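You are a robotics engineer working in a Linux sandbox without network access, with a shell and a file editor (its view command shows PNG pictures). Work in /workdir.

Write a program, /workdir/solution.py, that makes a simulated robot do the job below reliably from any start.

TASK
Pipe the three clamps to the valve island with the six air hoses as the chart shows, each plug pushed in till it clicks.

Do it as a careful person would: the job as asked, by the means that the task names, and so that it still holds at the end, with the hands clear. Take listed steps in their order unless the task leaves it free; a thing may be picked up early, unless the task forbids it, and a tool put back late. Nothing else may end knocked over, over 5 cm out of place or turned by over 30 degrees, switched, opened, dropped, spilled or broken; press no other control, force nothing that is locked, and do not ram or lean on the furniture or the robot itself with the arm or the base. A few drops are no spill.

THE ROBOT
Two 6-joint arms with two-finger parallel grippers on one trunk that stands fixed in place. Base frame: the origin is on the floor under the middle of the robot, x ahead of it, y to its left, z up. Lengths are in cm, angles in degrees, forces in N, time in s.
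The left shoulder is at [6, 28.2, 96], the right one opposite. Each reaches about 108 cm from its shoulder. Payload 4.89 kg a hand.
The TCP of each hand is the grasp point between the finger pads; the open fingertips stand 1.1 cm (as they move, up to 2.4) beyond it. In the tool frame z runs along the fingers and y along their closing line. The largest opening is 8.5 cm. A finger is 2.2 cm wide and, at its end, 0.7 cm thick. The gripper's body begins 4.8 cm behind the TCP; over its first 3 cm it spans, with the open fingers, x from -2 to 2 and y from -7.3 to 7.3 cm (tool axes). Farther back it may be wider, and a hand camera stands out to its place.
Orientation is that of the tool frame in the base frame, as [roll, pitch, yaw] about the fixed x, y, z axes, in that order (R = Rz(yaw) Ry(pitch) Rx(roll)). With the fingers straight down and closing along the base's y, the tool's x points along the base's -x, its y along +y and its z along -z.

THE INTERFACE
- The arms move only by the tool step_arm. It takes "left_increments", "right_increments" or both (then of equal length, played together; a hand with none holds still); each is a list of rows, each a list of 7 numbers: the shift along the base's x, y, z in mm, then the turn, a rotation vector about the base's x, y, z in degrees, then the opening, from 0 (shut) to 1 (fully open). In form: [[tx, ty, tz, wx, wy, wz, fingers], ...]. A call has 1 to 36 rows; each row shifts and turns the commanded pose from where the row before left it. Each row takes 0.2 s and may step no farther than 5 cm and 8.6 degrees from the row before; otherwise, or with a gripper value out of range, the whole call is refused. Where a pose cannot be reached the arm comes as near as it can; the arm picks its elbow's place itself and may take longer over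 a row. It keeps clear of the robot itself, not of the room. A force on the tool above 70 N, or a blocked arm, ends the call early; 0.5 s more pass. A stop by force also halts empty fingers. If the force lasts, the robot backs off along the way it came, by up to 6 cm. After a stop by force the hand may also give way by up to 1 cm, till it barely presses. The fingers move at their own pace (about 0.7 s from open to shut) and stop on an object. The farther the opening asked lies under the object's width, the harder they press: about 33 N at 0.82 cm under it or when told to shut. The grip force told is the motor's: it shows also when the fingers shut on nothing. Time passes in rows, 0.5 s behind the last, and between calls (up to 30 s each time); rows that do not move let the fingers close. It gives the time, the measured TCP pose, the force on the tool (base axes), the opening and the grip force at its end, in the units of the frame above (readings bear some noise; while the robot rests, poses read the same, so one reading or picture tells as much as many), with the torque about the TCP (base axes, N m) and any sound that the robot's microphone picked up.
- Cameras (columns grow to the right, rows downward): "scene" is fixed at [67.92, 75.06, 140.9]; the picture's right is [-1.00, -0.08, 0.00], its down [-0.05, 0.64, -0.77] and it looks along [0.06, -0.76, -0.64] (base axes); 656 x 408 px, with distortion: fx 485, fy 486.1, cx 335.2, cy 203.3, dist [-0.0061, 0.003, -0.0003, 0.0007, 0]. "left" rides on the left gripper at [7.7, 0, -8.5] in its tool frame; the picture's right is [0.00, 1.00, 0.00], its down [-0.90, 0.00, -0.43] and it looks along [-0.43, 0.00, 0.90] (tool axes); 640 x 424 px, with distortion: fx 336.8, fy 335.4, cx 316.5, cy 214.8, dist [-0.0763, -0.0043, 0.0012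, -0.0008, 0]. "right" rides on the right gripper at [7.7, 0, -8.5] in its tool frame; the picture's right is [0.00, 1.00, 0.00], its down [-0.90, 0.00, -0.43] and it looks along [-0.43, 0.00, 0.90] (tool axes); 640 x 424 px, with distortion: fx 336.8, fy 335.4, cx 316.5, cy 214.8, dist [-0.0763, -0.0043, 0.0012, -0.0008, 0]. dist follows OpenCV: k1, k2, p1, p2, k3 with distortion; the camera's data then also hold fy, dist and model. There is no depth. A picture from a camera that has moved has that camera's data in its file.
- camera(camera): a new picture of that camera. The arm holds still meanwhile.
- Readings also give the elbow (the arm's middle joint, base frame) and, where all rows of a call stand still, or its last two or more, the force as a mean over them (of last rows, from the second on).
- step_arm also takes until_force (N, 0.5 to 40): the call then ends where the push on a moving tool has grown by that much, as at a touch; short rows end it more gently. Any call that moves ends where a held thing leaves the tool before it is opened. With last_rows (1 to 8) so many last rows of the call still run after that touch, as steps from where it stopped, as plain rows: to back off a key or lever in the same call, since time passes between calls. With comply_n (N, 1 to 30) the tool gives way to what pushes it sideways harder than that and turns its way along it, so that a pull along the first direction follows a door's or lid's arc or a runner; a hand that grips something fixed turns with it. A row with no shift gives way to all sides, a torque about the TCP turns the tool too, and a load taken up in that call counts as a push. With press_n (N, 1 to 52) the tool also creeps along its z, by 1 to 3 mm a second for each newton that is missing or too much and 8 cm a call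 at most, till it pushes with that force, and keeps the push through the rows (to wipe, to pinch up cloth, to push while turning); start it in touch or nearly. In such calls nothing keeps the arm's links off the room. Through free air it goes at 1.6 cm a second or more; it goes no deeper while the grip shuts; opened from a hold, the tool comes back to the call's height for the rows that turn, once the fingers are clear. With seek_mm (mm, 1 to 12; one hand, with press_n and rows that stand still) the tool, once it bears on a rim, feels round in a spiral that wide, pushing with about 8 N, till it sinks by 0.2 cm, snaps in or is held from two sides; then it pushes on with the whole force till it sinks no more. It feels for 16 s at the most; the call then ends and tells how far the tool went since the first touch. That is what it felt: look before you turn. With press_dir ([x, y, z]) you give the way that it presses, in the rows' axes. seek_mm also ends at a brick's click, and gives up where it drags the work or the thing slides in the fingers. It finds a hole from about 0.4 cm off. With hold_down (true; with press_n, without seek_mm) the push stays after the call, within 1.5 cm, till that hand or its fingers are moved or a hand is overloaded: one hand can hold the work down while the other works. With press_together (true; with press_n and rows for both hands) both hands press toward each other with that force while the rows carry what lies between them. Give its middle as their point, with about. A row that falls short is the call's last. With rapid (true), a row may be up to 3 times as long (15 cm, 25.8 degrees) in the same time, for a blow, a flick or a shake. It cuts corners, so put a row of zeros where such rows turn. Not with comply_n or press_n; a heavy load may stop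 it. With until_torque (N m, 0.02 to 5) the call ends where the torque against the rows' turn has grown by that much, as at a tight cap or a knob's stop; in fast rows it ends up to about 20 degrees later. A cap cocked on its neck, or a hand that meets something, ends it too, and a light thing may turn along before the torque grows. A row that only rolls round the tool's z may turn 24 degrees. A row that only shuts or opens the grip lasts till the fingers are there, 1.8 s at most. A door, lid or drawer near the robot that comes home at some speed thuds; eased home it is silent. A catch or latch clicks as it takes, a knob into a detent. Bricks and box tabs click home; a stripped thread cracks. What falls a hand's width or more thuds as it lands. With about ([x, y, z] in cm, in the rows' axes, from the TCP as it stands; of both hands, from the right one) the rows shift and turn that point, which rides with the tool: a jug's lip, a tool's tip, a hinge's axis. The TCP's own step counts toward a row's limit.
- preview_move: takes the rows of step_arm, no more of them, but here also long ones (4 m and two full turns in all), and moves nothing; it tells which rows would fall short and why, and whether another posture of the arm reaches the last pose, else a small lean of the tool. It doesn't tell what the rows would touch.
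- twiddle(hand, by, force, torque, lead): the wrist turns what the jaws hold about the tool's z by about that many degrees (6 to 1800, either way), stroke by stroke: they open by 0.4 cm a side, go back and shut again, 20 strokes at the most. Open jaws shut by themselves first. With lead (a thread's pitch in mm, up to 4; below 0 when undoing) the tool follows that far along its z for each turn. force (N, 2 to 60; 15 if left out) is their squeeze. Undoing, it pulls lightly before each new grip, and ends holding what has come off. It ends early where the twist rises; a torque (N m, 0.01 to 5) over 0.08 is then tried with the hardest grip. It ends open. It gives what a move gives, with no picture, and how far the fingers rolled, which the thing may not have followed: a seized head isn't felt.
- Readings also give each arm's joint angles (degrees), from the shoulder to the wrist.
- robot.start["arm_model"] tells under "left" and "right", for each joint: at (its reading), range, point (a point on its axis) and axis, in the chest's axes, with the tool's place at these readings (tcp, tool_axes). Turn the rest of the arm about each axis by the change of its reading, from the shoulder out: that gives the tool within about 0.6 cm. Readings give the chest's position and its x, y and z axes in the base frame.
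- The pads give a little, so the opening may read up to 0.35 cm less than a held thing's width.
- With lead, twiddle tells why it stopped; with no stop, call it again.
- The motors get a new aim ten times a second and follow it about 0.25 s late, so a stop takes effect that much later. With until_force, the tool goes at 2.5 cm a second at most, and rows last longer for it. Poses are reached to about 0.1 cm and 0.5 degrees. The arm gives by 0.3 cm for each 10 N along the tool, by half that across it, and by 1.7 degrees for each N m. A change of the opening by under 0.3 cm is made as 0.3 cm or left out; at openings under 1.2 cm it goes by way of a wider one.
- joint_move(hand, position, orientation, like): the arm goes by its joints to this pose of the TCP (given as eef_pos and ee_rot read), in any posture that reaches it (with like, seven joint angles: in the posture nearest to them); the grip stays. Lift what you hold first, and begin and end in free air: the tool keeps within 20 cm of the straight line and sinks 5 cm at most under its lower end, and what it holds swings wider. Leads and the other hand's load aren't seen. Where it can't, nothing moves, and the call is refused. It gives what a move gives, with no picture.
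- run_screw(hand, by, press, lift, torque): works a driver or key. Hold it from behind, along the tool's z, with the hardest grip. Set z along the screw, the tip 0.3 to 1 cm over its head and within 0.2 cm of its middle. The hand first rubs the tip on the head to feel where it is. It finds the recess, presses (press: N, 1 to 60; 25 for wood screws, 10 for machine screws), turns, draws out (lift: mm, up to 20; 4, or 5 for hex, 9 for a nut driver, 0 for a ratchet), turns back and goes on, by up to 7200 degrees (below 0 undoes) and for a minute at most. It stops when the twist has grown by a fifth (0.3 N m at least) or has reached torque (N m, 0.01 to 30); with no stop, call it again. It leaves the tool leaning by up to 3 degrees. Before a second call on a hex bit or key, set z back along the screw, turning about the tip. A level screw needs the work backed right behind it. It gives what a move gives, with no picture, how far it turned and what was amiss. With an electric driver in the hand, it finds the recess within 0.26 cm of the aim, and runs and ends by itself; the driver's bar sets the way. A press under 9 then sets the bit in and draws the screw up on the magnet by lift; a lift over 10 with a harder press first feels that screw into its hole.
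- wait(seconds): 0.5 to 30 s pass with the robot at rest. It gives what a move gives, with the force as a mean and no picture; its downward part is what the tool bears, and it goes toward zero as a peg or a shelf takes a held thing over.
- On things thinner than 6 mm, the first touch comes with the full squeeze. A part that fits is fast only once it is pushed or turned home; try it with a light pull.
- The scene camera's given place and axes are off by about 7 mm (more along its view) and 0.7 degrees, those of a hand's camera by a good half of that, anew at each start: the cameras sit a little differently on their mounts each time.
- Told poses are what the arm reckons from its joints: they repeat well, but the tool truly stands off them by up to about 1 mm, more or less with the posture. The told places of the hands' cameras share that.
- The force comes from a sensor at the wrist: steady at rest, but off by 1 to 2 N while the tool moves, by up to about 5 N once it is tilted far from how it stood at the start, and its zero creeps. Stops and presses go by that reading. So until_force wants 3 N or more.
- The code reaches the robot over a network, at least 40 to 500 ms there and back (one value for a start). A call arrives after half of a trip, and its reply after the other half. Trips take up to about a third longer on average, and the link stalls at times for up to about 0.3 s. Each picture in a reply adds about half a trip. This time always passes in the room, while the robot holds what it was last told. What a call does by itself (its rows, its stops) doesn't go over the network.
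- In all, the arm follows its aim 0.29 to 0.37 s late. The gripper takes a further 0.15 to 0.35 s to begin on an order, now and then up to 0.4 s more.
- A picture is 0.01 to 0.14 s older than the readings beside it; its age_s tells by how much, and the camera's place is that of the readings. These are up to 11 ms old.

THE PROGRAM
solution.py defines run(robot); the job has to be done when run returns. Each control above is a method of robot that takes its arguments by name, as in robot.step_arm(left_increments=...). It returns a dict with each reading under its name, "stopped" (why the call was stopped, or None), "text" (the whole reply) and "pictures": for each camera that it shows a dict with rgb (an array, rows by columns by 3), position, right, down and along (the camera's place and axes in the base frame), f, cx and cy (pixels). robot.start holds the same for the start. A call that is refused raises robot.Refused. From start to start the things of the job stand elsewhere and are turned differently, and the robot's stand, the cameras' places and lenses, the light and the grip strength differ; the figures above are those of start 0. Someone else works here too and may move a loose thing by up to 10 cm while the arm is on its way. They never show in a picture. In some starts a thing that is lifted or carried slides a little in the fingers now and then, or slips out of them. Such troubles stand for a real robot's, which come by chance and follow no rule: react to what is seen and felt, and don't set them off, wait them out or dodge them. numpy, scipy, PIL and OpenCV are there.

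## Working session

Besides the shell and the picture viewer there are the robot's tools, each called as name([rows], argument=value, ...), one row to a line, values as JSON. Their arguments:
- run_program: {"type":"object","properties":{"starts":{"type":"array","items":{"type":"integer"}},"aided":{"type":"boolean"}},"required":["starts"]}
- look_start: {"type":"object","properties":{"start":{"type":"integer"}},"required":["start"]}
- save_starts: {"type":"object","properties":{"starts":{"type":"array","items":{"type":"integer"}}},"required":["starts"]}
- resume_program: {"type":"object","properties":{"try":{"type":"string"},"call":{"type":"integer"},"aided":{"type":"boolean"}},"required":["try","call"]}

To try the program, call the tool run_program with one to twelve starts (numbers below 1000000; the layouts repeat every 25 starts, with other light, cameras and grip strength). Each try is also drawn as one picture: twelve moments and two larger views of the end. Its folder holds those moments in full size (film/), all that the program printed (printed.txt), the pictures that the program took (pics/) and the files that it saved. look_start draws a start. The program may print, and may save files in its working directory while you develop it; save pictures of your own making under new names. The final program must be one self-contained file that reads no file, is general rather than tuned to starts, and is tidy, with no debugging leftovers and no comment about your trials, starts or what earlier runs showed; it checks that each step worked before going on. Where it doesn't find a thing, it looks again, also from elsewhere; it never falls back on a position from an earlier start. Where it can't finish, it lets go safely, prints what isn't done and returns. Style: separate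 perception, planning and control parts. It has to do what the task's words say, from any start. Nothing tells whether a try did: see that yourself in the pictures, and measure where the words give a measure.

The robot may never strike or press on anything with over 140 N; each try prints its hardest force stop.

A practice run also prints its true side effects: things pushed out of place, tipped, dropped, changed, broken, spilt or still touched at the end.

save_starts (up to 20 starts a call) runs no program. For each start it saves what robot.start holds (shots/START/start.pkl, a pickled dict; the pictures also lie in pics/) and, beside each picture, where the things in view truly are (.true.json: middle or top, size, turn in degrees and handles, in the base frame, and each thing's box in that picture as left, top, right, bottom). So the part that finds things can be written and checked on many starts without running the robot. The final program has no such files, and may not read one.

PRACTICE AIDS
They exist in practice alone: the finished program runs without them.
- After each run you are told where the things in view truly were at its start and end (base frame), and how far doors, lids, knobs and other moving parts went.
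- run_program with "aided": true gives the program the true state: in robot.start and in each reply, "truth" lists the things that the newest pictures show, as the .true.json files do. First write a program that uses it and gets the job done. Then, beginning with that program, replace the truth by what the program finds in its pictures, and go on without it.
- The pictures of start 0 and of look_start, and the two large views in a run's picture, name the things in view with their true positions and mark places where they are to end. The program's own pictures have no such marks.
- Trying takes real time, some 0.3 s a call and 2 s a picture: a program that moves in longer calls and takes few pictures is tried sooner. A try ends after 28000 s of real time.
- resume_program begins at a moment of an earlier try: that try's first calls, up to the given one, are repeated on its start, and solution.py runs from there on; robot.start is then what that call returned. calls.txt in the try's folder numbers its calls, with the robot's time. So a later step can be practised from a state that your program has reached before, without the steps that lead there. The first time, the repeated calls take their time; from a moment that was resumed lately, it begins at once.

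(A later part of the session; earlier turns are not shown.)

View /workdir/v/a.png

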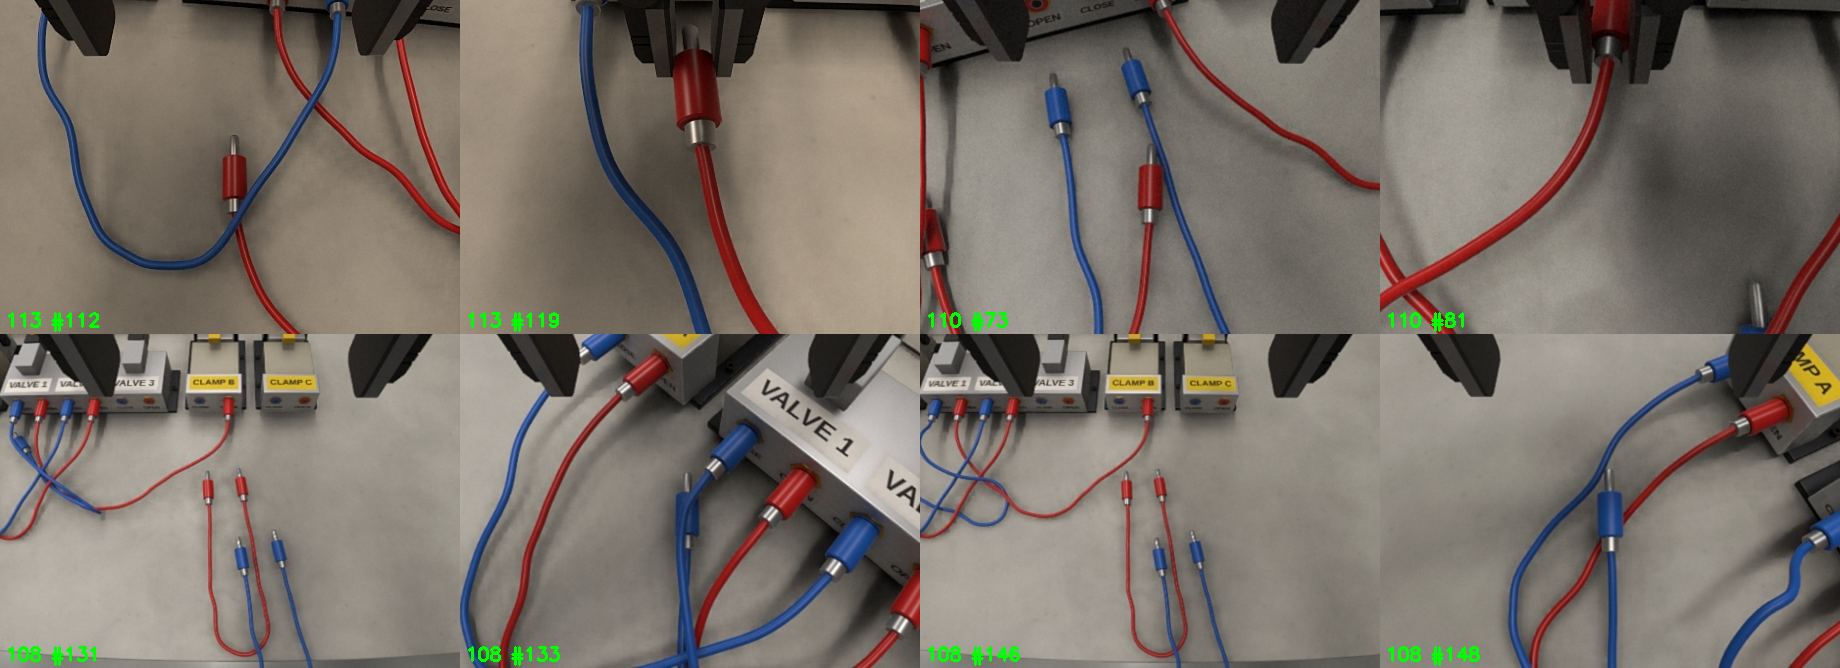

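```bash
cd /workdir; ls; wc -l src/*; cat src/10_head.py src/60_scene.py
```

```text
dev
pics
runs
shots
solution.py
src
start0
v
   93 src/10_head.py
  119 src/20_view.py
  189 src/30_ports.py
   89 src/35_chart.py
  221 src/40_plugs.py
   98 src/50_hoses.py
  206 src/60_scene.py
  419 src/70_planning.py
  449 src/80_control.py
 1883 total
"""Pipe three clamps to a valve island with six push-in air hoses.

The program has three parts:
  perception  finds ports, labels, plugs and hoses in the hand cameras' pictures,
  planning    assigns hoses to ports and chooses hands, grasps and views,
  control     moves the arms, and grips, carries and pushes in the plugs.

Lengths are in cm and angles in degrees, in the robot's base frame.
"""
import contextlib
import itertools
from dataclasses import dataclass, replace
from functools import cache, cached_property

import cv2
import numpy as np
from scipy.optimize import least_squares, linear_sum_assignment
from scipy.spatial.transform import Rotation

HANDS = ("left", "right")
SIDE = {"left": 1.0, "right": -1.0}
COLOURS = ("blue", "red")
UP = np.array([0.0, 0.0, 1.0])

# The parts. A plug is a steel nipple, a coloured body and a steel ferrule.
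BODY_RADIUS, BODY_LENGTH, BODY_BEVEL = 0.75, 2.8, 0.1
NIPPLE_RADIUS, NIPPLE_LENGTH = 0.28, 1.4
FERRULE_RADIUS, FERRULE_LENGTH = 0.55, 0.7
HOSE_RADIUS, HOSE_LENGTH = 0.24, 40.5
SEATED_GAP = 0.08  # the most that a latched plug seems to stand out
RING_DIAMETER, PORT_PITCH = 1.55, 4.1
PORT_COUNT, PLUGS_PER_COLOUR = 12, 6
BENCH_DEPTH = 31.0  # of the free top in front of the ports
LABEL_PLACE, LABEL_SIZE = (1.65, 2.0), (6.5, 1.7)  # behind and above a pair of ports; width and height

# The gripper, with the fingers nearly shut.
FINGER_REACH, FINGER_WIDTH, FINGER_THICKNESS = 2.35, 2.2, 0.7
FULL_OPENING = 8.5
CAMERA_PLACE = np.array([7.7, 0.0, -8.5])


def other_hand(hand):
    return HANDS[1 - HANDS.index(hand)]


def other_colour(colour):
    return COLOURS[1 - COLOURS.index(colour)]


def unit(v):
    return v / np.linalg.norm(v, axis=-1, keepdims=True)


def turn(rotation_vector):
    return Rotation.from_rotvec(rotation_vector, degrees=True).as_matrix()


def turn_between(a, b):
    """The rotation vector that takes orientation a to orientation b."""
    return Rotation.from_matrix(b @ a.T).as_rotvec(degrees=True)


def direction(heading, pitch=0.0):
    h, p = np.radians(heading), np.radians(pitch)
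    return np.stack([np.cos(h) * np.cos(p), np.sin(h) * np.cos(p), np.sin(p) + 0 * h], axis=-1)


def heading_of(v):
    return np.degrees(np.arctan2(v[..., 1], v[..., 0]))


def wrap(angle):
    return (angle + 180.0) % 360.0 - 180.0


def ramp(value, low, high):
    return np.clip((value - low) / (high - low), 0.0, 1.0)


def tool_axes(heading, tilt, lean=0.0):
    """Fingers down and closing across `heading`, swung `tilt` towards it and `lean` about it."""
    return turn([0, 0, heading]) @ turn([lean, 0, 0]) @ turn([0, -tilt, 0]) @ np.diag([-1.0, 1.0, -1.0])


@dataclass
class Pose:
    position: np.ndarray
    axes: np.ndarray

    def moved(self, shift):
        return Pose(self.position + shift, self.axes)


# ---- what is known of the bench ------------------------------------------------------

class Row:
    """The frame of the row of ports: depth into the blocks, and distance to the left of the row's middle."""

    def __init__(self, ports):
        self.origin = (ports[0].position + ports[-1].position) / 2
        self.axis, self.across = ports[0].axis, np.cross(UP, ports[0].axis)
        self.heading = heading_of(self.axis)
        self.half_span = (ports[0].position - self.origin) @ self.across

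    def local(self, points):
        return (points - self.origin) @ self.axis, (points - self.origin) @ self.across

    def point(self, depth, lateral, height):
        return (self.origin * (1, 1, 0) + np.multiply.outer(depth, self.axis)
                + np.multiply.outer(lateral, self.across) + height * UP)


@dataclass(eq=False)
class Hose:
    """Two plugs that belong together, and by how much the next best pairing is worse."""
    plugs: tuple
    margin: float


def pairings(items):
    if not items:
        yield []
    for k in range(1, len(items)):
        for rest in pairings(items[1:k] + items[k + 1:]):
            yield [(items[0], items[k])] + rest


class Scene:
    """The ports, the plugs, and the evidence of which plugs share a hose."""

    def __init__(self, ports):
        self.ports, self.row = ports, Row(ports)
        self.partner = {}
        self.bench = None
        self.plugs, self.views = [], []
        self.votes, self.old_votes, self.courses = {}, {}, {}

    def loose(self):
        return [plug for plug in self.plugs if plug.port is None]

    def unlatched(self):
        return [plug for plug in self.plugs if plug.port and not plug.clicked]

    def free_ports(self):
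        return [port for port in self.ports if all(plug.port is not port for plug in self.plugs)]

    def links(self):
        """The pairs of ports that a hose is to join, each with its left port first."""
        return [(port, self.partner[port]) for k, port in enumerate(self.ports) if self.partner[port] in self.ports[k:]]

    def top(self, points):
        """How high the blocks, the chart and the seated plugs stand at these places."""
        depth, lateral = self.row.local(points)
        within = abs(lateral) < self.row.half_span + 3.4
        rise = np.select([within & (depth > 10), within & (depth > 3), within & (depth > -0.3)], [30, 6, 2.4], -np.inf)
        for plug in self.plugs:
            if plug.port:
                near = (depth > -3.8) & (abs(lateral - self.row.local(plug.centre)[1]) < 1.1)
                rise = np.where(near, np.maximum(rise, 1.0), rise)
        return self.row.origin[2] + rise

    def in_sight(self, view, points):
        """Whether nothing that is fixed stands between a camera and these places on the bench."""
        sight = view.position - points
        clear = np.ones(len(points), bool)
        for height in self.row.origin[2] + np.array([-3.0, -0.6, 0.0, 0.6, 2.0]):
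            clear &= self.top(points + sight * ((height - points[:, 2]) / sight[:, 2])[:, None]) < height
        return clear

    def detect(self, views):
        """The loose plugs in these pictures, the clearest first, each once."""
        found = [(plug.score - 0.004 * np.linalg.norm(plug.centre - view.position), plug) for view in views
                 for plug in find_plugs(view, self.bench + BODY_RADIUS, lambda points: self.in_sight(view, points))]
        plugs = []
        for _, plug in sorted(found, key=lambda entry: -entry[0]):
            if plug.score > 0.56 and all(np.linalg.norm(plug.centre - other.centre) > 1.2 for other in plugs):
                plugs.append(plug)
        return plugs

    def track(self, views):
        """Brings the loose plugs up to date with these pictures. One that should show but doesn't scores 0."""
        detected = self.detect(views)
        for colour in COLOURS:
            own = [plug for plug in self.plugs if plug.colour == colour]
            known = [plug for plug in own if plug.port is None]
            found = [plug for plug in detected if plug.colour == colour][:PLUGS_PER_COLOUR - len(own) + len(known)]
            shown = [plug for plug in known if any(view.shows(np.array([plug.tip, plug.tail])).all() for view in views)]
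            for plug in shown:
                plug.score = 0.0
            for limit, candidates in ((1.2, known), (np.inf, shown)):
                gaps = np.array([[np.linalg.norm(a.centre - b.centre) for b in found] for a in candidates])
                gaps = gaps.reshape(len(candidates), len(found))
                matches = [(candidates[i], found[j]) for i, j in zip(*linear_sum_assignment(np.minimum(gaps, limit)))
                           if gaps[i, j] < limit]
                for plug, sighting in matches:
                    plug.centre, plug.axis, plug.score = sighting.centre, sighting.axis, sighting.score
                    found.remove(sighting)
                    if plug in shown:
                        shown.remove(plug)
            self.plugs += found[:PLUGS_PER_COLOUR - len(own)]

    def unfinished(self, colour):
        """The plugs of the hoses that still have a loose end."""
        free = self.free_ports()
        return [plug for plug in self.plugs
                if plug.colour == colour and (plug.port is None or self.partner[plug.port] in free)]

    def begin_survey(self):
        self.old_votes = {pair: 0.35 * (self.old_votes.get(pair, 0) + self.votes.get(pair, 0))
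                          for pair in {*self.old_votes, *self.votes}}
        self.views, self.courses = [], {}

    def add_overviews(self, views):
        """Finds the loose plugs and traces their hoses, in these pictures and the survey's earlier ones."""
        self.views += views
        self.track(self.views)
        self.votes = {}
        for view, colour in itertools.product(self.views, COLOURS):
            plugs = [plug for plug in self.unfinished(colour) if (view.project(plug.tail) > 0).all()
                     and (view.project(plug.tail) < view.rgb.shape[1::-1]).all()]
            costs = hose_costs(view, colour)
            for k, plug in enumerate(plugs[:-1]):
                traces = trace_hose(view, costs, plug, plugs[k + 1:], self.bench + HOSE_RADIUS)
                for other, (cost, course) in zip(plugs[k + 1:], traces):
                    pair = frozenset((plug, other))
                    if 14 - cost > self.votes.get(pair, 0):
                        self.votes[pair] = 14 - cost
                        self.courses[plug, other], self.courses[other, plug] = course, course[::-1]

    def hoses(self, colour):
        """The likeliest way to pair the plugs of the hoses that are not finished."""
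        plugs = self.unfinished(colour)
        plugs += [None] * (PLUGS_PER_COLOUR - sum(plug.colour == colour for plug in self.plugs))
        possible = [pairs for pairs in pairings(plugs) if not any(a and b and a.port and b.port for a, b in pairs)]
        ranked = sorted(((sum(self.votes.get(frozenset(pair), 0) + self.old_votes.get(frozenset(pair), 0)
                              for pair in pairs), pairs) for pairs in possible), key=lambda entry: -entry[0])
        best, chosen = ranked[0]
        return [Hose(pair, min((best - total for total, pairs in ranked if pair not in pairs), default=np.inf))
                for pair in chosen if None not in pair]

    @staticmethod
    def seat(plug, port, gap=0.0):
        seated = seated_plug(port, gap)
        plug.centre, plug.axis, plug.score, plug.port = seated.centre, seated.axis, 1.0, port

    def unseat(self, plug):
        plug.centre = plug.centre * (1, 1, 0) + (self.bench + BODY_RADIUS) * UP - 3 * plug.axis
        plug.port, plug.clicked, plug.score = None, False, 0.0

    def check_seats(self, views):
        """Brings the plugs in the ports up to date with close pictures of the row."""
        for plug in self.plugs:
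            showing = [view for view in views if plug.port and view.shows(np.array([plug.port.position, plug.tail])).all()]
            if showing:
                gap = find_seat_gap(showing, plug.port)
                if gap is None:
                    self.unseat(plug)
                elif gap > SEATED_GAP + 0.25 or not plug.clicked:
                    self.seat(plug, plug.port, gap)
                    plug.clicked = False


class Crowding:
    """A map of what is in the fingers' way on the bench: 1 under a raised hose, less on one that lies flat."""

    CELL = 0.25
    CORNER = (-BENCH_DEPTH - 6, -62.0)

    def __init__(self, scene, views, *ignored):
        """`ignored` are lines of points along things that are to be moved."""
        self.row = scene.row
        depth, lateral = np.meshgrid(np.arange(self.CORNER[0], 12, self.CELL),
                                     np.arange(self.CORNER[1], -self.CORNER[1], self.CELL))
        ground = scene.row.point(depth, lateral, scene.bench)
        others = np.ones(depth.shape, np.float32)
        for line in ignored:
            cv2.polylines(others, [np.round(self.cells(line)).astype(np.int32)], False, 0, int(1.5 / self.CELL))
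        taken = np.max([occupancy(views, ground + height * UP) * (1.0 if height > 1.4 else 0.5)
                        for height in np.arange(HOSE_RADIUS, 4.3, 0.35)], axis=0)
        self.taken = np.maximum(taken * others, 0.6 * (scene.top(ground) > scene.bench)).astype(np.float32)

    def cells(self, points):
        return (np.stack(self.row.local(points), axis=-1) - self.CORNER) / self.CELL

    @cache
    def blurred(self, blur):
        return cv2.GaussianBlur(self.taken, (0, 0), blur / self.CELL)

    def around(self, points, blur):
        return View.sample(self.blurred(blur), self.cells(points), outside=1.0)

    def at_grips(self, centres, axes, doubt):
        """What it costs to grip plugs that lie, within `doubt`, at these poses."""
        along, across = (grid.ravel() for grid in np.meshgrid((-1.3, -0.4, 0.5), np.linspace(-1.8, 1.8, 7)))
        points = centres[:, None] + along[:, None] * axes[:, None] + across[:, None] * np.cross(UP, axes)[:, None]
        beyond_edge = np.maximum(-self.row.local(centres)[0] - (BENCH_DEPTH - 7), 0)
        return 7.5 * self.around(points, doubt).mean(axis=1) + 0.3 * beyond_edge
```

```bash
cd /workdir; cat src/70_planning.py
```

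```text
# ======================================================================================
# Planning
# ======================================================================================

class Kinematics:
    """One arm's joints, to tell which poses it reaches."""

    def __init__(self, model, readings):
        chest, frame = np.array(readings["chest position"]), np.array(readings["chest axes"]).T
        real = np.linalg.norm(model["axis"], axis=1) > 0.5
        self.points = np.array(model["point"])[real] @ frame.T + chest
        self.axes = unit(np.array(model["axis"])[real]) @ frame.T
        self.home, self.limits = np.array(model["at"])[real], np.array(model["range"])[real]
        self.tool = Pose(frame @ model["tcp"] + chest, frame @ np.array(model["tool_axes"]).T)

    def forward(self, angles):
        """The tool's pose at these joint angles, and how it moves for a degree of each."""
        rotation, shift, points, axes = np.eye(3), np.zeros(3), [], []
        for point, axis, step in zip(self.points, self.axes, turn(self.axes * (angles - self.home)[:, None])):
            points.append(rotation @ point + shift)
            axes.append(rotation @ axis)
            rotation = rotation @ step
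            shift = points[-1] - rotation @ point
        pose = Pose(rotation @ self.tool.position + shift, rotation @ self.tool.axes)
        return pose, np.hstack([np.radians(np.cross(axes, pose.position - points)), axes]).T

    def slack(self, target):
        """How many degrees the joints keep from their limits at a pose; 0 if it is out of reach."""
        angles = self.home
        for _ in range(40):
            pose, slope = self.forward(angles)
            error = np.append(target.position - pose.position, turn_between(pose.axes, target.axes))
            if abs(error).max() < 0.05:
                return np.minimum(angles - self.limits[:, 0], self.limits[:, 1] - angles).min()
            step = np.linalg.solve(slope.T @ slope + 1e-4 * np.eye(len(angles)), slope.T @ error)
            angles = np.clip(angles + step / max(1, abs(step).max() / 25), *self.limits.T)
        return 0.0


def camera_pose(target, distance, heading, tilt):
    """The tool's pose that shows a point from nearly above, in the part of the picture that the fingers leave free."""
    axes = tool_axes(heading, tilt)
    sight = axes @ np.array([-np.sin(np.radians(15)), 0.0, np.cos(np.radians(15))])
    return Pose(target - distance * sight - axes @ CAMERA_PLACE, axes)


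def parked_pose(scene, hand):
    return Pose(np.array([52.0, 42 * SIDE[hand], scene.row.origin[2] + 30]), tool_axes(0, 0))


# ---- which plug goes where -----------------------------------------------------------

@dataclass
class Job:
    plug: Plug
    port: Port
    hose: Hose


def is_certain(scene, job):
    """Whether a plug surely belongs in its port. Any plug does while no hose of its colour is half fitted."""
    return job.hose.margin > 4 or not any(plug.port for plug in scene.unfinished(job.plug.colour))


def left_end_first(scene, hose):
    """A hose's plugs, the one first that must go to the left port if the hose is not to make a loop."""
    first, second = hose.plugs
    course = scene.courses.get((first, second))
    if course is not None:
        to_left = wrap(np.diff(heading_of(np.diff(course, axis=0)))).sum() > 0
    else:
        to_left = (first.centre - second.centre) @ scene.row.across > 0
    return (first, second) if to_left else (second, first)


def hanging_lane(scene, depth, port):
    """How far to the left a fitted hose that hangs from a port runs at a depth."""
    lane, far_lane = (scene.row.local(end.position)[1] for end in (port, scene.partner[port]))
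    return lane + (far_lane - lane) / 2 * ramp(-depth, 4, 19) ** 1.7


def cover(scene, place, port):
    """How much the hose that will hang from a port hinders the grip on a plug at a place (depth, lateral)."""
    weight = np.interp(-place[0], (6, 9, 14, 19, 22), (1.5, 1, 0.5, 0.3, 0))
    return weight * np.exp(-((place[1] - hanging_lane(scene, place[0], port)) / 3) ** 2)


def hooking(scene, place, port, link):
    """How likely a plug inside the bow of a link's hose is to pull that hose taut on its way to a port."""
    left, right = (hanging_lane(scene, place[0], end) for end in link)
    inside = ramp(np.minimum(left - place[1], place[1] - right), -6, 1) * ramp(place[0], -21, -17)
    span = sum(np.hypot((port.position - end.position) @ scene.row.across, 6) for end in link)
    return inside * ramp(span - HOSE_LENGTH, 0, 10)


def opening_moves(scene, hose, link, links):
    """For each end of a hose going in first: the job, its own cost, and what each fitted link adds to that."""
    plugs = left_end_first(scene, hose)
    moves = []
    for first, outward in ((0, 1), (1, -1)):
        place, mate = (scene.row.local(plugs[k].centre) for k in (first, 1 - first))
        lane, far_lane = (scene.row.local(link[k].position)[1] for k in (first, 1 - first))
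        dragged = (0.6 * mate[0] + 0.4 * (mate[0] - place[0] - BODY_LENGTH / 2), lane + np.clip(mate[1] - lane, -22, 22))
        cost = (((lane - place[1]) ** 2 + (far_lane - dragged[1]) ** 2) / 35 ** 2 + abs(dragged[1] - mate[1]) / 10
                + 4 * ramp(outward * (place[1] - lane), -1, 4) + 1.3 * cover(scene, dragged, link[first]))
        covers = {other: sum(cover(scene, place, port) + 1.3 * cover(scene, dragged, port) for port in other)
                  + 3 * (hooking(scene, place, link[first], other) + hooking(scene, mate, link[1 - first], other))
                  for other in links}
        moves.append((Job(plugs[first], link[first], hose), cost, covers))
    return moves


def plan_jobs(scene):
    """The plugs that can be pushed in next, with their ports, the most promising first.

    Hoses that have one end in come first. The others are ordered and shared out among the links
    so that as few loose plugs as possible come to lie under fitted hoses.
    """
    free = scene.free_ports()
    hoses = [hose for colour in COLOURS for hose in scene.hoses(colour)]
    begun = [Job(plug, scene.partner[mate.port], hose) for hose in hoses
             for plug, mate in (hose.plugs, hose.plugs[::-1]) if plug.port is None and mate.port]
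    links = scene.links()
    open_links = frozenset(link for link in links if all(port in free for port in link))
    fresh = frozenset(hose for hose in hoses if not any(plug.port for plug in hose.plugs))
    moves = {(hose, link): opening_moves(scene, hose, link, links)
             for hose in hoses for link in links if hose in fresh and hose.plugs[0].colour == link[0].colour}

    @cache
    def choices(hoses_left, links_left):
        ranked = []
        for (hose, link), ends in moves.items():
            if hose in hoses_left and link in links_left:
                later = choices(hoses_left - {hose}, links_left - {link})
                ranked += [(cost + sum(covers[other] for other in links if other not in links_left)
                            + (later[0][0] if later else 0), job) for job, cost, covers in ends]
        return sorted(ranked, key=lambda entry: entry[0])

    return begun + [job for _, job in choices(fresh, open_links)]


# ---- grasps --------------------------------------------------------------------------

TILTS = {15.0: 0.0, 0.0: 0.1, 25.0: 0.2}  # with the cost of each
LEAST_SLACK = 14.0
CARRY_HEIGHT = 6.3  # of the tool above the ports
SLIDING_GAP, DEEP_GAP, SHALLOW_GAP = 0.15, 0.2, 0.5


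@dataclass
class Grasp:
    """Where the fingers close, and on how wide a thing.

    Where there is no room to come down, they come down at the first pose of `slide`, nearly shut,
    and there spread and slide along. What they hold is then dragged along the bench by `shift`.
    """
    hand: str
    tilt: float
    pose: Pose
    opening: float
    width: float
    cost: float = 0.0
    slide: tuple = ()
    entry_opening: float = 0.0
    shift: np.ndarray = None

    @property
    def touchdown(self):
        return (self.slide[0], self.entry_opening) if self.slide else (self.pose, self.opening)


def grip_pose(scene, point, heading, tilt, gap):
    """The pose that puts the middle of the pads at `point`, with the fingertips `gap` above the bench."""
    axes = tool_axes(heading, tilt)
    height = scene.bench + gap + FINGER_REACH * -axes[2, 2] + FINGER_WIDTH / 2 * abs(axes[2, 0])
    return Pose(point - axes[:, 2] * (height - point[2]) / -axes[2, 2], axes)


def plug_pose(scene, plug, tilt, gap=DEEP_GAP, back=0.35):
    """The pose that grips a plug by its body and leaves its front end free."""
    rise = plug.centre[2] - BODY_RADIUS - scene.bench
    return grip_pose(scene, plug.centre - back * plug.axis, plug.heading, tilt, max(gap, min(gap, DEEP_GAP) + rise))


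def hand_is_clear(scene, pose, opening):
    """Whether fingers, knuckles and camera keep off the blocks and the seated plugs at a pose."""
    half = opening / 2
    boxes = [(0.0, 1.2, half + 0.8, FINGER_REACH), (0.0, 1.2, half + 1.3, 0.3), (0.0, 2.0, half + 2.8, -2.0),
             (0.0, 3.5, 6.8, -4.8), (CAMERA_PLACE[0], 2.5, 3.0, CAMERA_PLACE[2] + 1.5)]
    points = [(middle + a * x, b * y, z) for middle, x, y, z in boxes for a in (-1, 0, 1) for b in (-1, -0.5, 0.5, 1)]
    points = pose.position + np.array(points) @ pose.axes.T
    return (points[:, 2] > scene.top(points)).all()


def hindrance(scene, clutter, pose, opening):
    """The areas between and under the fingers that other things take: at any height, and well above the bench."""
    outer = opening / 2 + FINGER_THICKNESS
    along = np.linspace(-1, 1, 13) * (FINGER_WIDTH / 2 + 0.1)
    across = np.linspace(-1, 1, 41) * (outer + 0.1)
    heights = np.array([0.5, *np.arange(1.4, 4.3, 0.35)])
    section = pose.position + along[:, None, None] * pose.axes[:, 0] + across[:, None] * pose.axes[:, 1]
    drops = (scene.bench + heights[:, None, None] - section[..., 2]) / pose.axes[2, 2]
    points = section + drops[..., None] * pose.axes[:, 2]
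    low, high = clutter.on_bench(points[0]), clutter.in_air(points[1:]).max(axis=0)
    cell = (along[1] - along[0]) * (across[1] - across[0]) * np.where(abs(across) < outer - 0.25, 1.0, 0.3)
    return (np.maximum(low, high) * cell).sum(), (high * cell).sum()


def taken_along(clutter, plug, start, end, half_width):
    """Stations along a plug's axis, and the area that other things take at each within a strip round the axis."""
    stations, across = np.arange(start, end, 0.1), np.arange(-half_width, half_width + 0.05, 0.1)
    points = plug.centre + stations[:, None, None] * plug.axis + across[:, None] * direction(plug.heading + 90)
    return stations, 0.01 * clutter.on_bench(points).sum(axis=1)


def failed_before(failures, pose):
    return 2.0 * sum(np.linalg.norm((pose.position - failure)[:2]) < 1.2 for failure in failures)


def direct_grips(scene, clutter, plug, hand, tilts):
    """Grips that come straight down on a plug's body. A shallow one stays above hoses that lie on the bench."""
    for tilt, (opening, offset), back in itertools.product(tilts, ((2.7, 0), (2.2, 0), (2.7, 0.3), (2.7, -0.3)), (0.35, 0.8)):
        for gap in (DEEP_GAP, SHALLOW_GAP) if tilt == 0 else (DEEP_GAP,):
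            pose = plug_pose(scene, plug, tilt, gap, back).moved(offset * direction(plug.heading + 90))
            anywhere, high = hindrance(scene, clutter, pose, opening)
            cost = 3 * anywhere if gap == DEEP_GAP else 0.6 + 0.3 * anywhere + 2 * high
            yield Grasp(hand, tilt, pose, opening, 2 * BODY_RADIUS,
                        cost + TILTS[tilt] + 0.1 * (2.7 - opening + abs(offset) + back - 0.35))


def sliding_grips(scene, clutter, plug, lead, hand, tilt):
    """Grips that come down on a plug's line, before or behind it, and push other hoses aside on their way to it."""
    side = direction(plug.heading + 90)
    entries = [(plug.centre + 2.75 * plug.axis, plug.heading, 1.0), (plug.centre - 2.8 * plug.axis, plug.heading, 1.65)]
    entries += [(plug.centre + ahead * plug.axis + offset * side, plug.heading, 0.0)
                for ahead in (4.3, 5.3, 6.5) for offset in (0, -0.5, 0.5)]
    entries += [(lead[k], heading_of(lead[k - 3] - lead[k + 3]), 1.0) for k in range(6, len(lead) - 3, 3)]
    upright, pose = (plug_pose(scene, plug, angle, SLIDING_GAP) for angle in (0.0, tilt))
    for point, heading, opening in entries:
        entry = grip_pose(scene, point, heading, 0.0, SLIDING_GAP)
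        station = (point - plug.centre) @ plug.axis
        uphill = sorted(np.sign(station) * np.array([BODY_LENGTH / 2, abs(station) - FINGER_WIDTH / 2]))
        cost = (0.25 + 0.04 * abs(station) + 0.3 * abs((point - plug.centre) @ side)
                + 4 * hindrance(scene, clutter, entry, opening)[0]
                + 1.2 * taken_along(clutter, plug, *uphill, 0.9)[1].sum()
                + 0.1 * taken_along(clutter, plug, *sorted((0, station)), 1.9)[1].sum())
        yield Grasp(hand, tilt, pose, 2.5, 2 * BODY_RADIUS, cost, (entry, upright), opening)


def plan_draw_back(scene, clutter, plug, grasp):
    """The shift that brings a gripped plug's nose out from under other hoses; None if there are none."""
    start = min((grasp.touchdown[0].position - plug.centre) @ plug.axis, 0) + FINGER_WIDTH / 2
    if grasp.slide and start == FINGER_WIDTH / 2:
        return None
    end = BODY_LENGTH / 2 + NIPPLE_LENGTH + 0.5
    stations, areas = taken_along(clutter, plug, start, end, 1.0)
    if areas.sum() < 0.1:
        return None
    shifts = np.arange(min(end + 0.5 - stations[np.cumsum(areas) > 0.05][0], 6.0), 0, -1)[:, None] * -direction(plug.heading)
    return next((shift for shift in shifts if hand_is_clear(scene, grasp.pose.moved(shift), grasp.width)), None)


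def plan_grip(scene, arms, views, plug, hand, tilts, failures):
    """The least hindered way to take a plug by its body, or None."""
    if not tilts or plug.score == 0:
        return None
    lead = find_lead(views[0], plug)[0]
    clutter = Clutter(views, plug.colour, lead, plug, [other for other in scene.loose() if (other.centre != plug.centre).any()])
    grasps = [*direct_grips(scene, clutter, plug, hand, tilts),
              *sliding_grips(scene, clutter, plug, lead, hand, min(tilts))]
    for grasp in grasps:
        grasp.cost += failed_before(failures, grasp.touchdown[0])
    for grasp in sorted(grasps, key=lambda grasp: grasp.cost):
        if (all(hand_is_clear(scene, pose, grasp.opening) for pose in (grasp.pose, *grasp.slide))
                and reach_of(arms, hand, (grasp.pose, *grasp.slide)) >= LEAST_SLACK / 2):
            grasp.shift = plan_draw_back(scene, clutter, plug, grasp)
            return grasp
    return None


def plan_any_grip(scene, arms, views, plug, failures):
    """The least hindered way to take a plug with either hand, only to lay it down elsewhere; or None."""
    grasps = [plan_grip(scene, arms, views, plug, hand, [0.0], failures) for hand in HANDS]
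    return min(filter(None, grasps), key=lambda grasp: grasp.cost, default=None)


def in_tool(plug, tool):
    return Plug(plug.colour, (plug.centre - tool.position) @ tool.axes, plug.axis @ tool.axes)


def in_base(held, tool):
    return Plug(held.colour, tool.position + tool.axes @ held.centre, tool.axes @ held.axis)


def placing_pose(held, target, tilt):
    """The tool's pose that brings a held plug to the pose of `target`."""
    axes = tool_axes(target.heading, tilt)
    axes = Rotation.align_vectors([target.axis], [axes @ held.axis])[0].as_matrix() @ axes
    return Pose(target.centre - axes @ held.centre, axes)


def reach_of(arms, hand, poses):
    """The least slack of an arm at these poses and above them; 0 where it would have to cross far over."""
    if min(SIDE[hand] * pose.position[1] for pose in poses) < -22:
        return 0.0
    return min(arms[hand].slack(pose.moved(rise * UP)) for pose in poses for rise in (0, 8))


def choose_hand(scene, arms, plug, port):
    """The hand that best reaches both a plug and its port, and the tilts at which it does: none if it doesn't."""
    options = []
    for hand in HANDS:
        slacks = {}
        for tilt in TILTS:
            pose = plug_pose(scene, plug, tilt)
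            slacks[tilt] = reach_of(arms, hand, (pose, placing_pose(in_tool(plug, pose), seated_plug(port), tilt)))
        options.append((sum(min(slack, 60) for slack in slacks.values()) + 0.01 * SIDE[hand] * plug.centre[1], hand,
                        [tilt for tilt, slack in slacks.items() if slack >= LEAST_SLACK]))
    return max(options)[1:]


# ---- carrying ------------------------------------------------------------------------

def plan_carry(scene, start, goal):
    """The way for a held plug: up, back from the blocks, over the other hoses, and down to the goal."""
    high = goal.moved((scene.row.origin[2] + CARRY_HEIGHT - goal.position[2]) * UP)
    lifted = start.moved((high.position - start.position) * UP)
    retreat = min((high.position - lifted.position) @ scene.row.axis, 0) * scene.row.axis
    return [lifted, lifted.moved(retreat), high, goal]


def plan_unhooking(scene, caught, path):
    """Two legs that free a carried plug of a hose hooked behind it: ease off and turn, then go on with the nose leading."""
    lifted, _, high, goal = path
    way = unit((high.position - lifted.position) * (1, 1, 0) + 0.01 * scene.row.axis)
    axes = turn([0, 0, np.clip(wrap(heading_of(way) - scene.row.heading), -70, 70)]) @ goal.axes
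    eased = caught.moved(-min(4, (caught.position - lifted.position) @ way) * way)
    return [eased, Pose(eased.position, axes)], [Pose(high.position - 3 * scene.row.axis, axes), high, goal]


# ---- bringing a plug into the open ---------------------------------------------------

def hose_grasps(scene, views, plug, course, failures):
    """Grasps along a plug's hose, each with its point on the hose and the length of hose before it."""
    for index in range(3, min(len(course) - 3, 56), 2):
        heading = heading_of(course[index - 3] - course[index + 3])
        heading = scene.row.heading + (heading - scene.row.heading + 90) % 180 - 90
        point, sureness = centre_on_hose(views, plug.colour, course[index], heading)
        grasp = Grasp("", 0.0, grip_pose(scene, point, heading, 0.0, 0.1), 1.3, 2 * HOSE_RADIUS)
        shown = [view for view in views if view.shows(point + 1.5 * direction(np.arange(0, 360, 45))).all()]
        if (len(shown) > 1 and sureness > 0.6 and scene.row.local(point)[0] > -BENCH_DEPTH
                and hand_is_clear(scene, grasp.pose, grasp.opening)):
            shown.sort(key=lambda view: np.linalg.norm(view.position - point))
            stretch = point + np.linspace(-3, 3, 25)[:, None] * direction(heading)
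            blocked = hindrance(scene, Clutter(shown, plug.colour, stretch, None, scene.loose()), grasp.pose, grasp.opening)[0]
            grasp.cost = 4 * blocked + 2 * (1 - sureness) + 0.012 * index + failed_before(failures, grasp.pose)
            yield grasp, point, index * TRACE_STEP


def dragged_plugs(plug, point, length, shifts):
    """Where a plug comes to lie, and which way it points, when its hose is dragged at `point` by each shift."""
    chords = (plug.centre - point - shifts) * (1, 1, 0)
    leash = (np.linalg.norm(plug.centre - point) + length + BODY_LENGTH / 2 + FERRULE_LENGTH) / 2
    trailed = -unit(chords) * np.maximum(np.linalg.norm(chords, axis=1, keepdims=True) - leash, 0)
    stiffness = np.exp(-length / 7)
    moves = stiffness * shifts + (1 - stiffness) * trailed
    swing = (1 - stiffness) * ramp(np.linalg.norm(trailed, axis=1, keepdims=True), 0, 8)
    return plug.centre + moves, unit((1 - swing) * plug.axis + swing * unit(chords))


def plan_haul(scene, arms, views, job, failures):
    """The best way to drag a plug by its hose to where it can be gripped, or None."""
    plug = job.plug
    mate = next(other for other in job.hose.plugs if other is not plug)
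    stub = plug.tail - np.arange(12)[:, None] * TRACE_STEP * plug.axis - (BODY_RADIUS - HOSE_RADIUS) * UP
    course = scene.courses.get((plug, mate), stub)
    crowding = Crowding(scene, views, np.array([plug.tip, *course[:-12 if mate.port and course is not stub else None]]))
    shifts = np.array([distance * direction(scene.row.heading + 180 + angle)
                       for distance in (5, 7, 9, 12, 15) for angle in range(-105, 106, 15)])
    fitted = [link for link in scene.links() if not set(link) & set(scene.free_ports())]
    options = []
    for grasp, point, length in hose_grasps(scene, views, plug, course, failures):
        centres, axes = dragged_plugs(plug, point, length, shifts)
        way = point + np.linspace(0.1, 1, 14)[:, None, None] * shifts
        moves = np.linalg.norm(centres - plug.centre, axis=1)
        costs = (grasp.cost + 0.6 * crowding.at_grips(centres, axes, min(0.5 + 0.25 * (length // 2), 1.75))
                 + 5 * crowding.around(way, 0.75).max(axis=0) + 3 * ramp(-moves, -6, 0)
                 + ramp(abs(wrap(heading_of(axes) - scene.row.heading)), 50, 130) + 0.015 * np.linalg.norm(shifts, axis=1))
        costs += sum(2 * hooking(scene, scene.row.local(centres), job.port, link) for link in fitted)
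        if mate.port:
            costs[np.linalg.norm(point + shifts - mate.tail, axis=1) > HOSE_LENGTH - length - 2] = np.inf
        options += [(cost, grasp, shift, Plug(plug.colour, centre, axis))
                    for cost, shift, centre, axis in zip(costs, shifts, centres, axes) if cost < 8]
    best = None
    for cost, grasp, shift, moved in sorted(options, key=lambda option: option[0])[:150]:
        if best and cost >= best.cost:
            break
        poses = [grasp.pose.moved(share * shift) for share in (0, 0.5, 1)]
        slack, hand = max((reach_of(arms, hand, poses[::2]), hand) for hand in HANDS)
        if slack >= LEAST_SLACK and all(hand_is_clear(scene, pose, grasp.opening) for pose in poses):
            if not choose_hand(scene, arms, moved, job.port)[1]:
                cost += 1 + 0.03 * abs((moved.centre - job.port.position) @ scene.row.across)
            if best is None or cost < best.cost:
                best = replace(grasp, hand=hand, cost=cost, shift=shift)
    return best


def plan_put_down(scene, arms, grasp, held, port, heading):
    """The pose that lays a held plug on an open part of the bench before its port, with slack in its hose."""
    lane = scene.row.local(port.position)[1]
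    depth, lateral = (grid.ravel() for grid in np.meshgrid(np.arange(-22.0, -7.0), lane + np.arange(-14.0, 15.0)))
    spots = scene.row.point(depth, lateral, scene.bench + BODY_RADIUS)
    stretch = np.linalg.norm(spots - scene.partner[port].position, axis=1)
    costs = (Crowding(scene, scene.views).at_grips(spots, np.tile(direction(heading), (len(spots), 1)), 1.0)
             + 0.01 * (abs(lateral - lane) - depth) + ramp(stretch, 24, 34))
    poses = (placing_pose(held, Plug(held.colour, spots[k], direction(heading)), grasp.tilt) for k in np.argsort(costs))
    return next((pose for pose in poses if reach_of(arms, grasp.hand, [pose]) >= LEAST_SLACK), grasp.pose)
```

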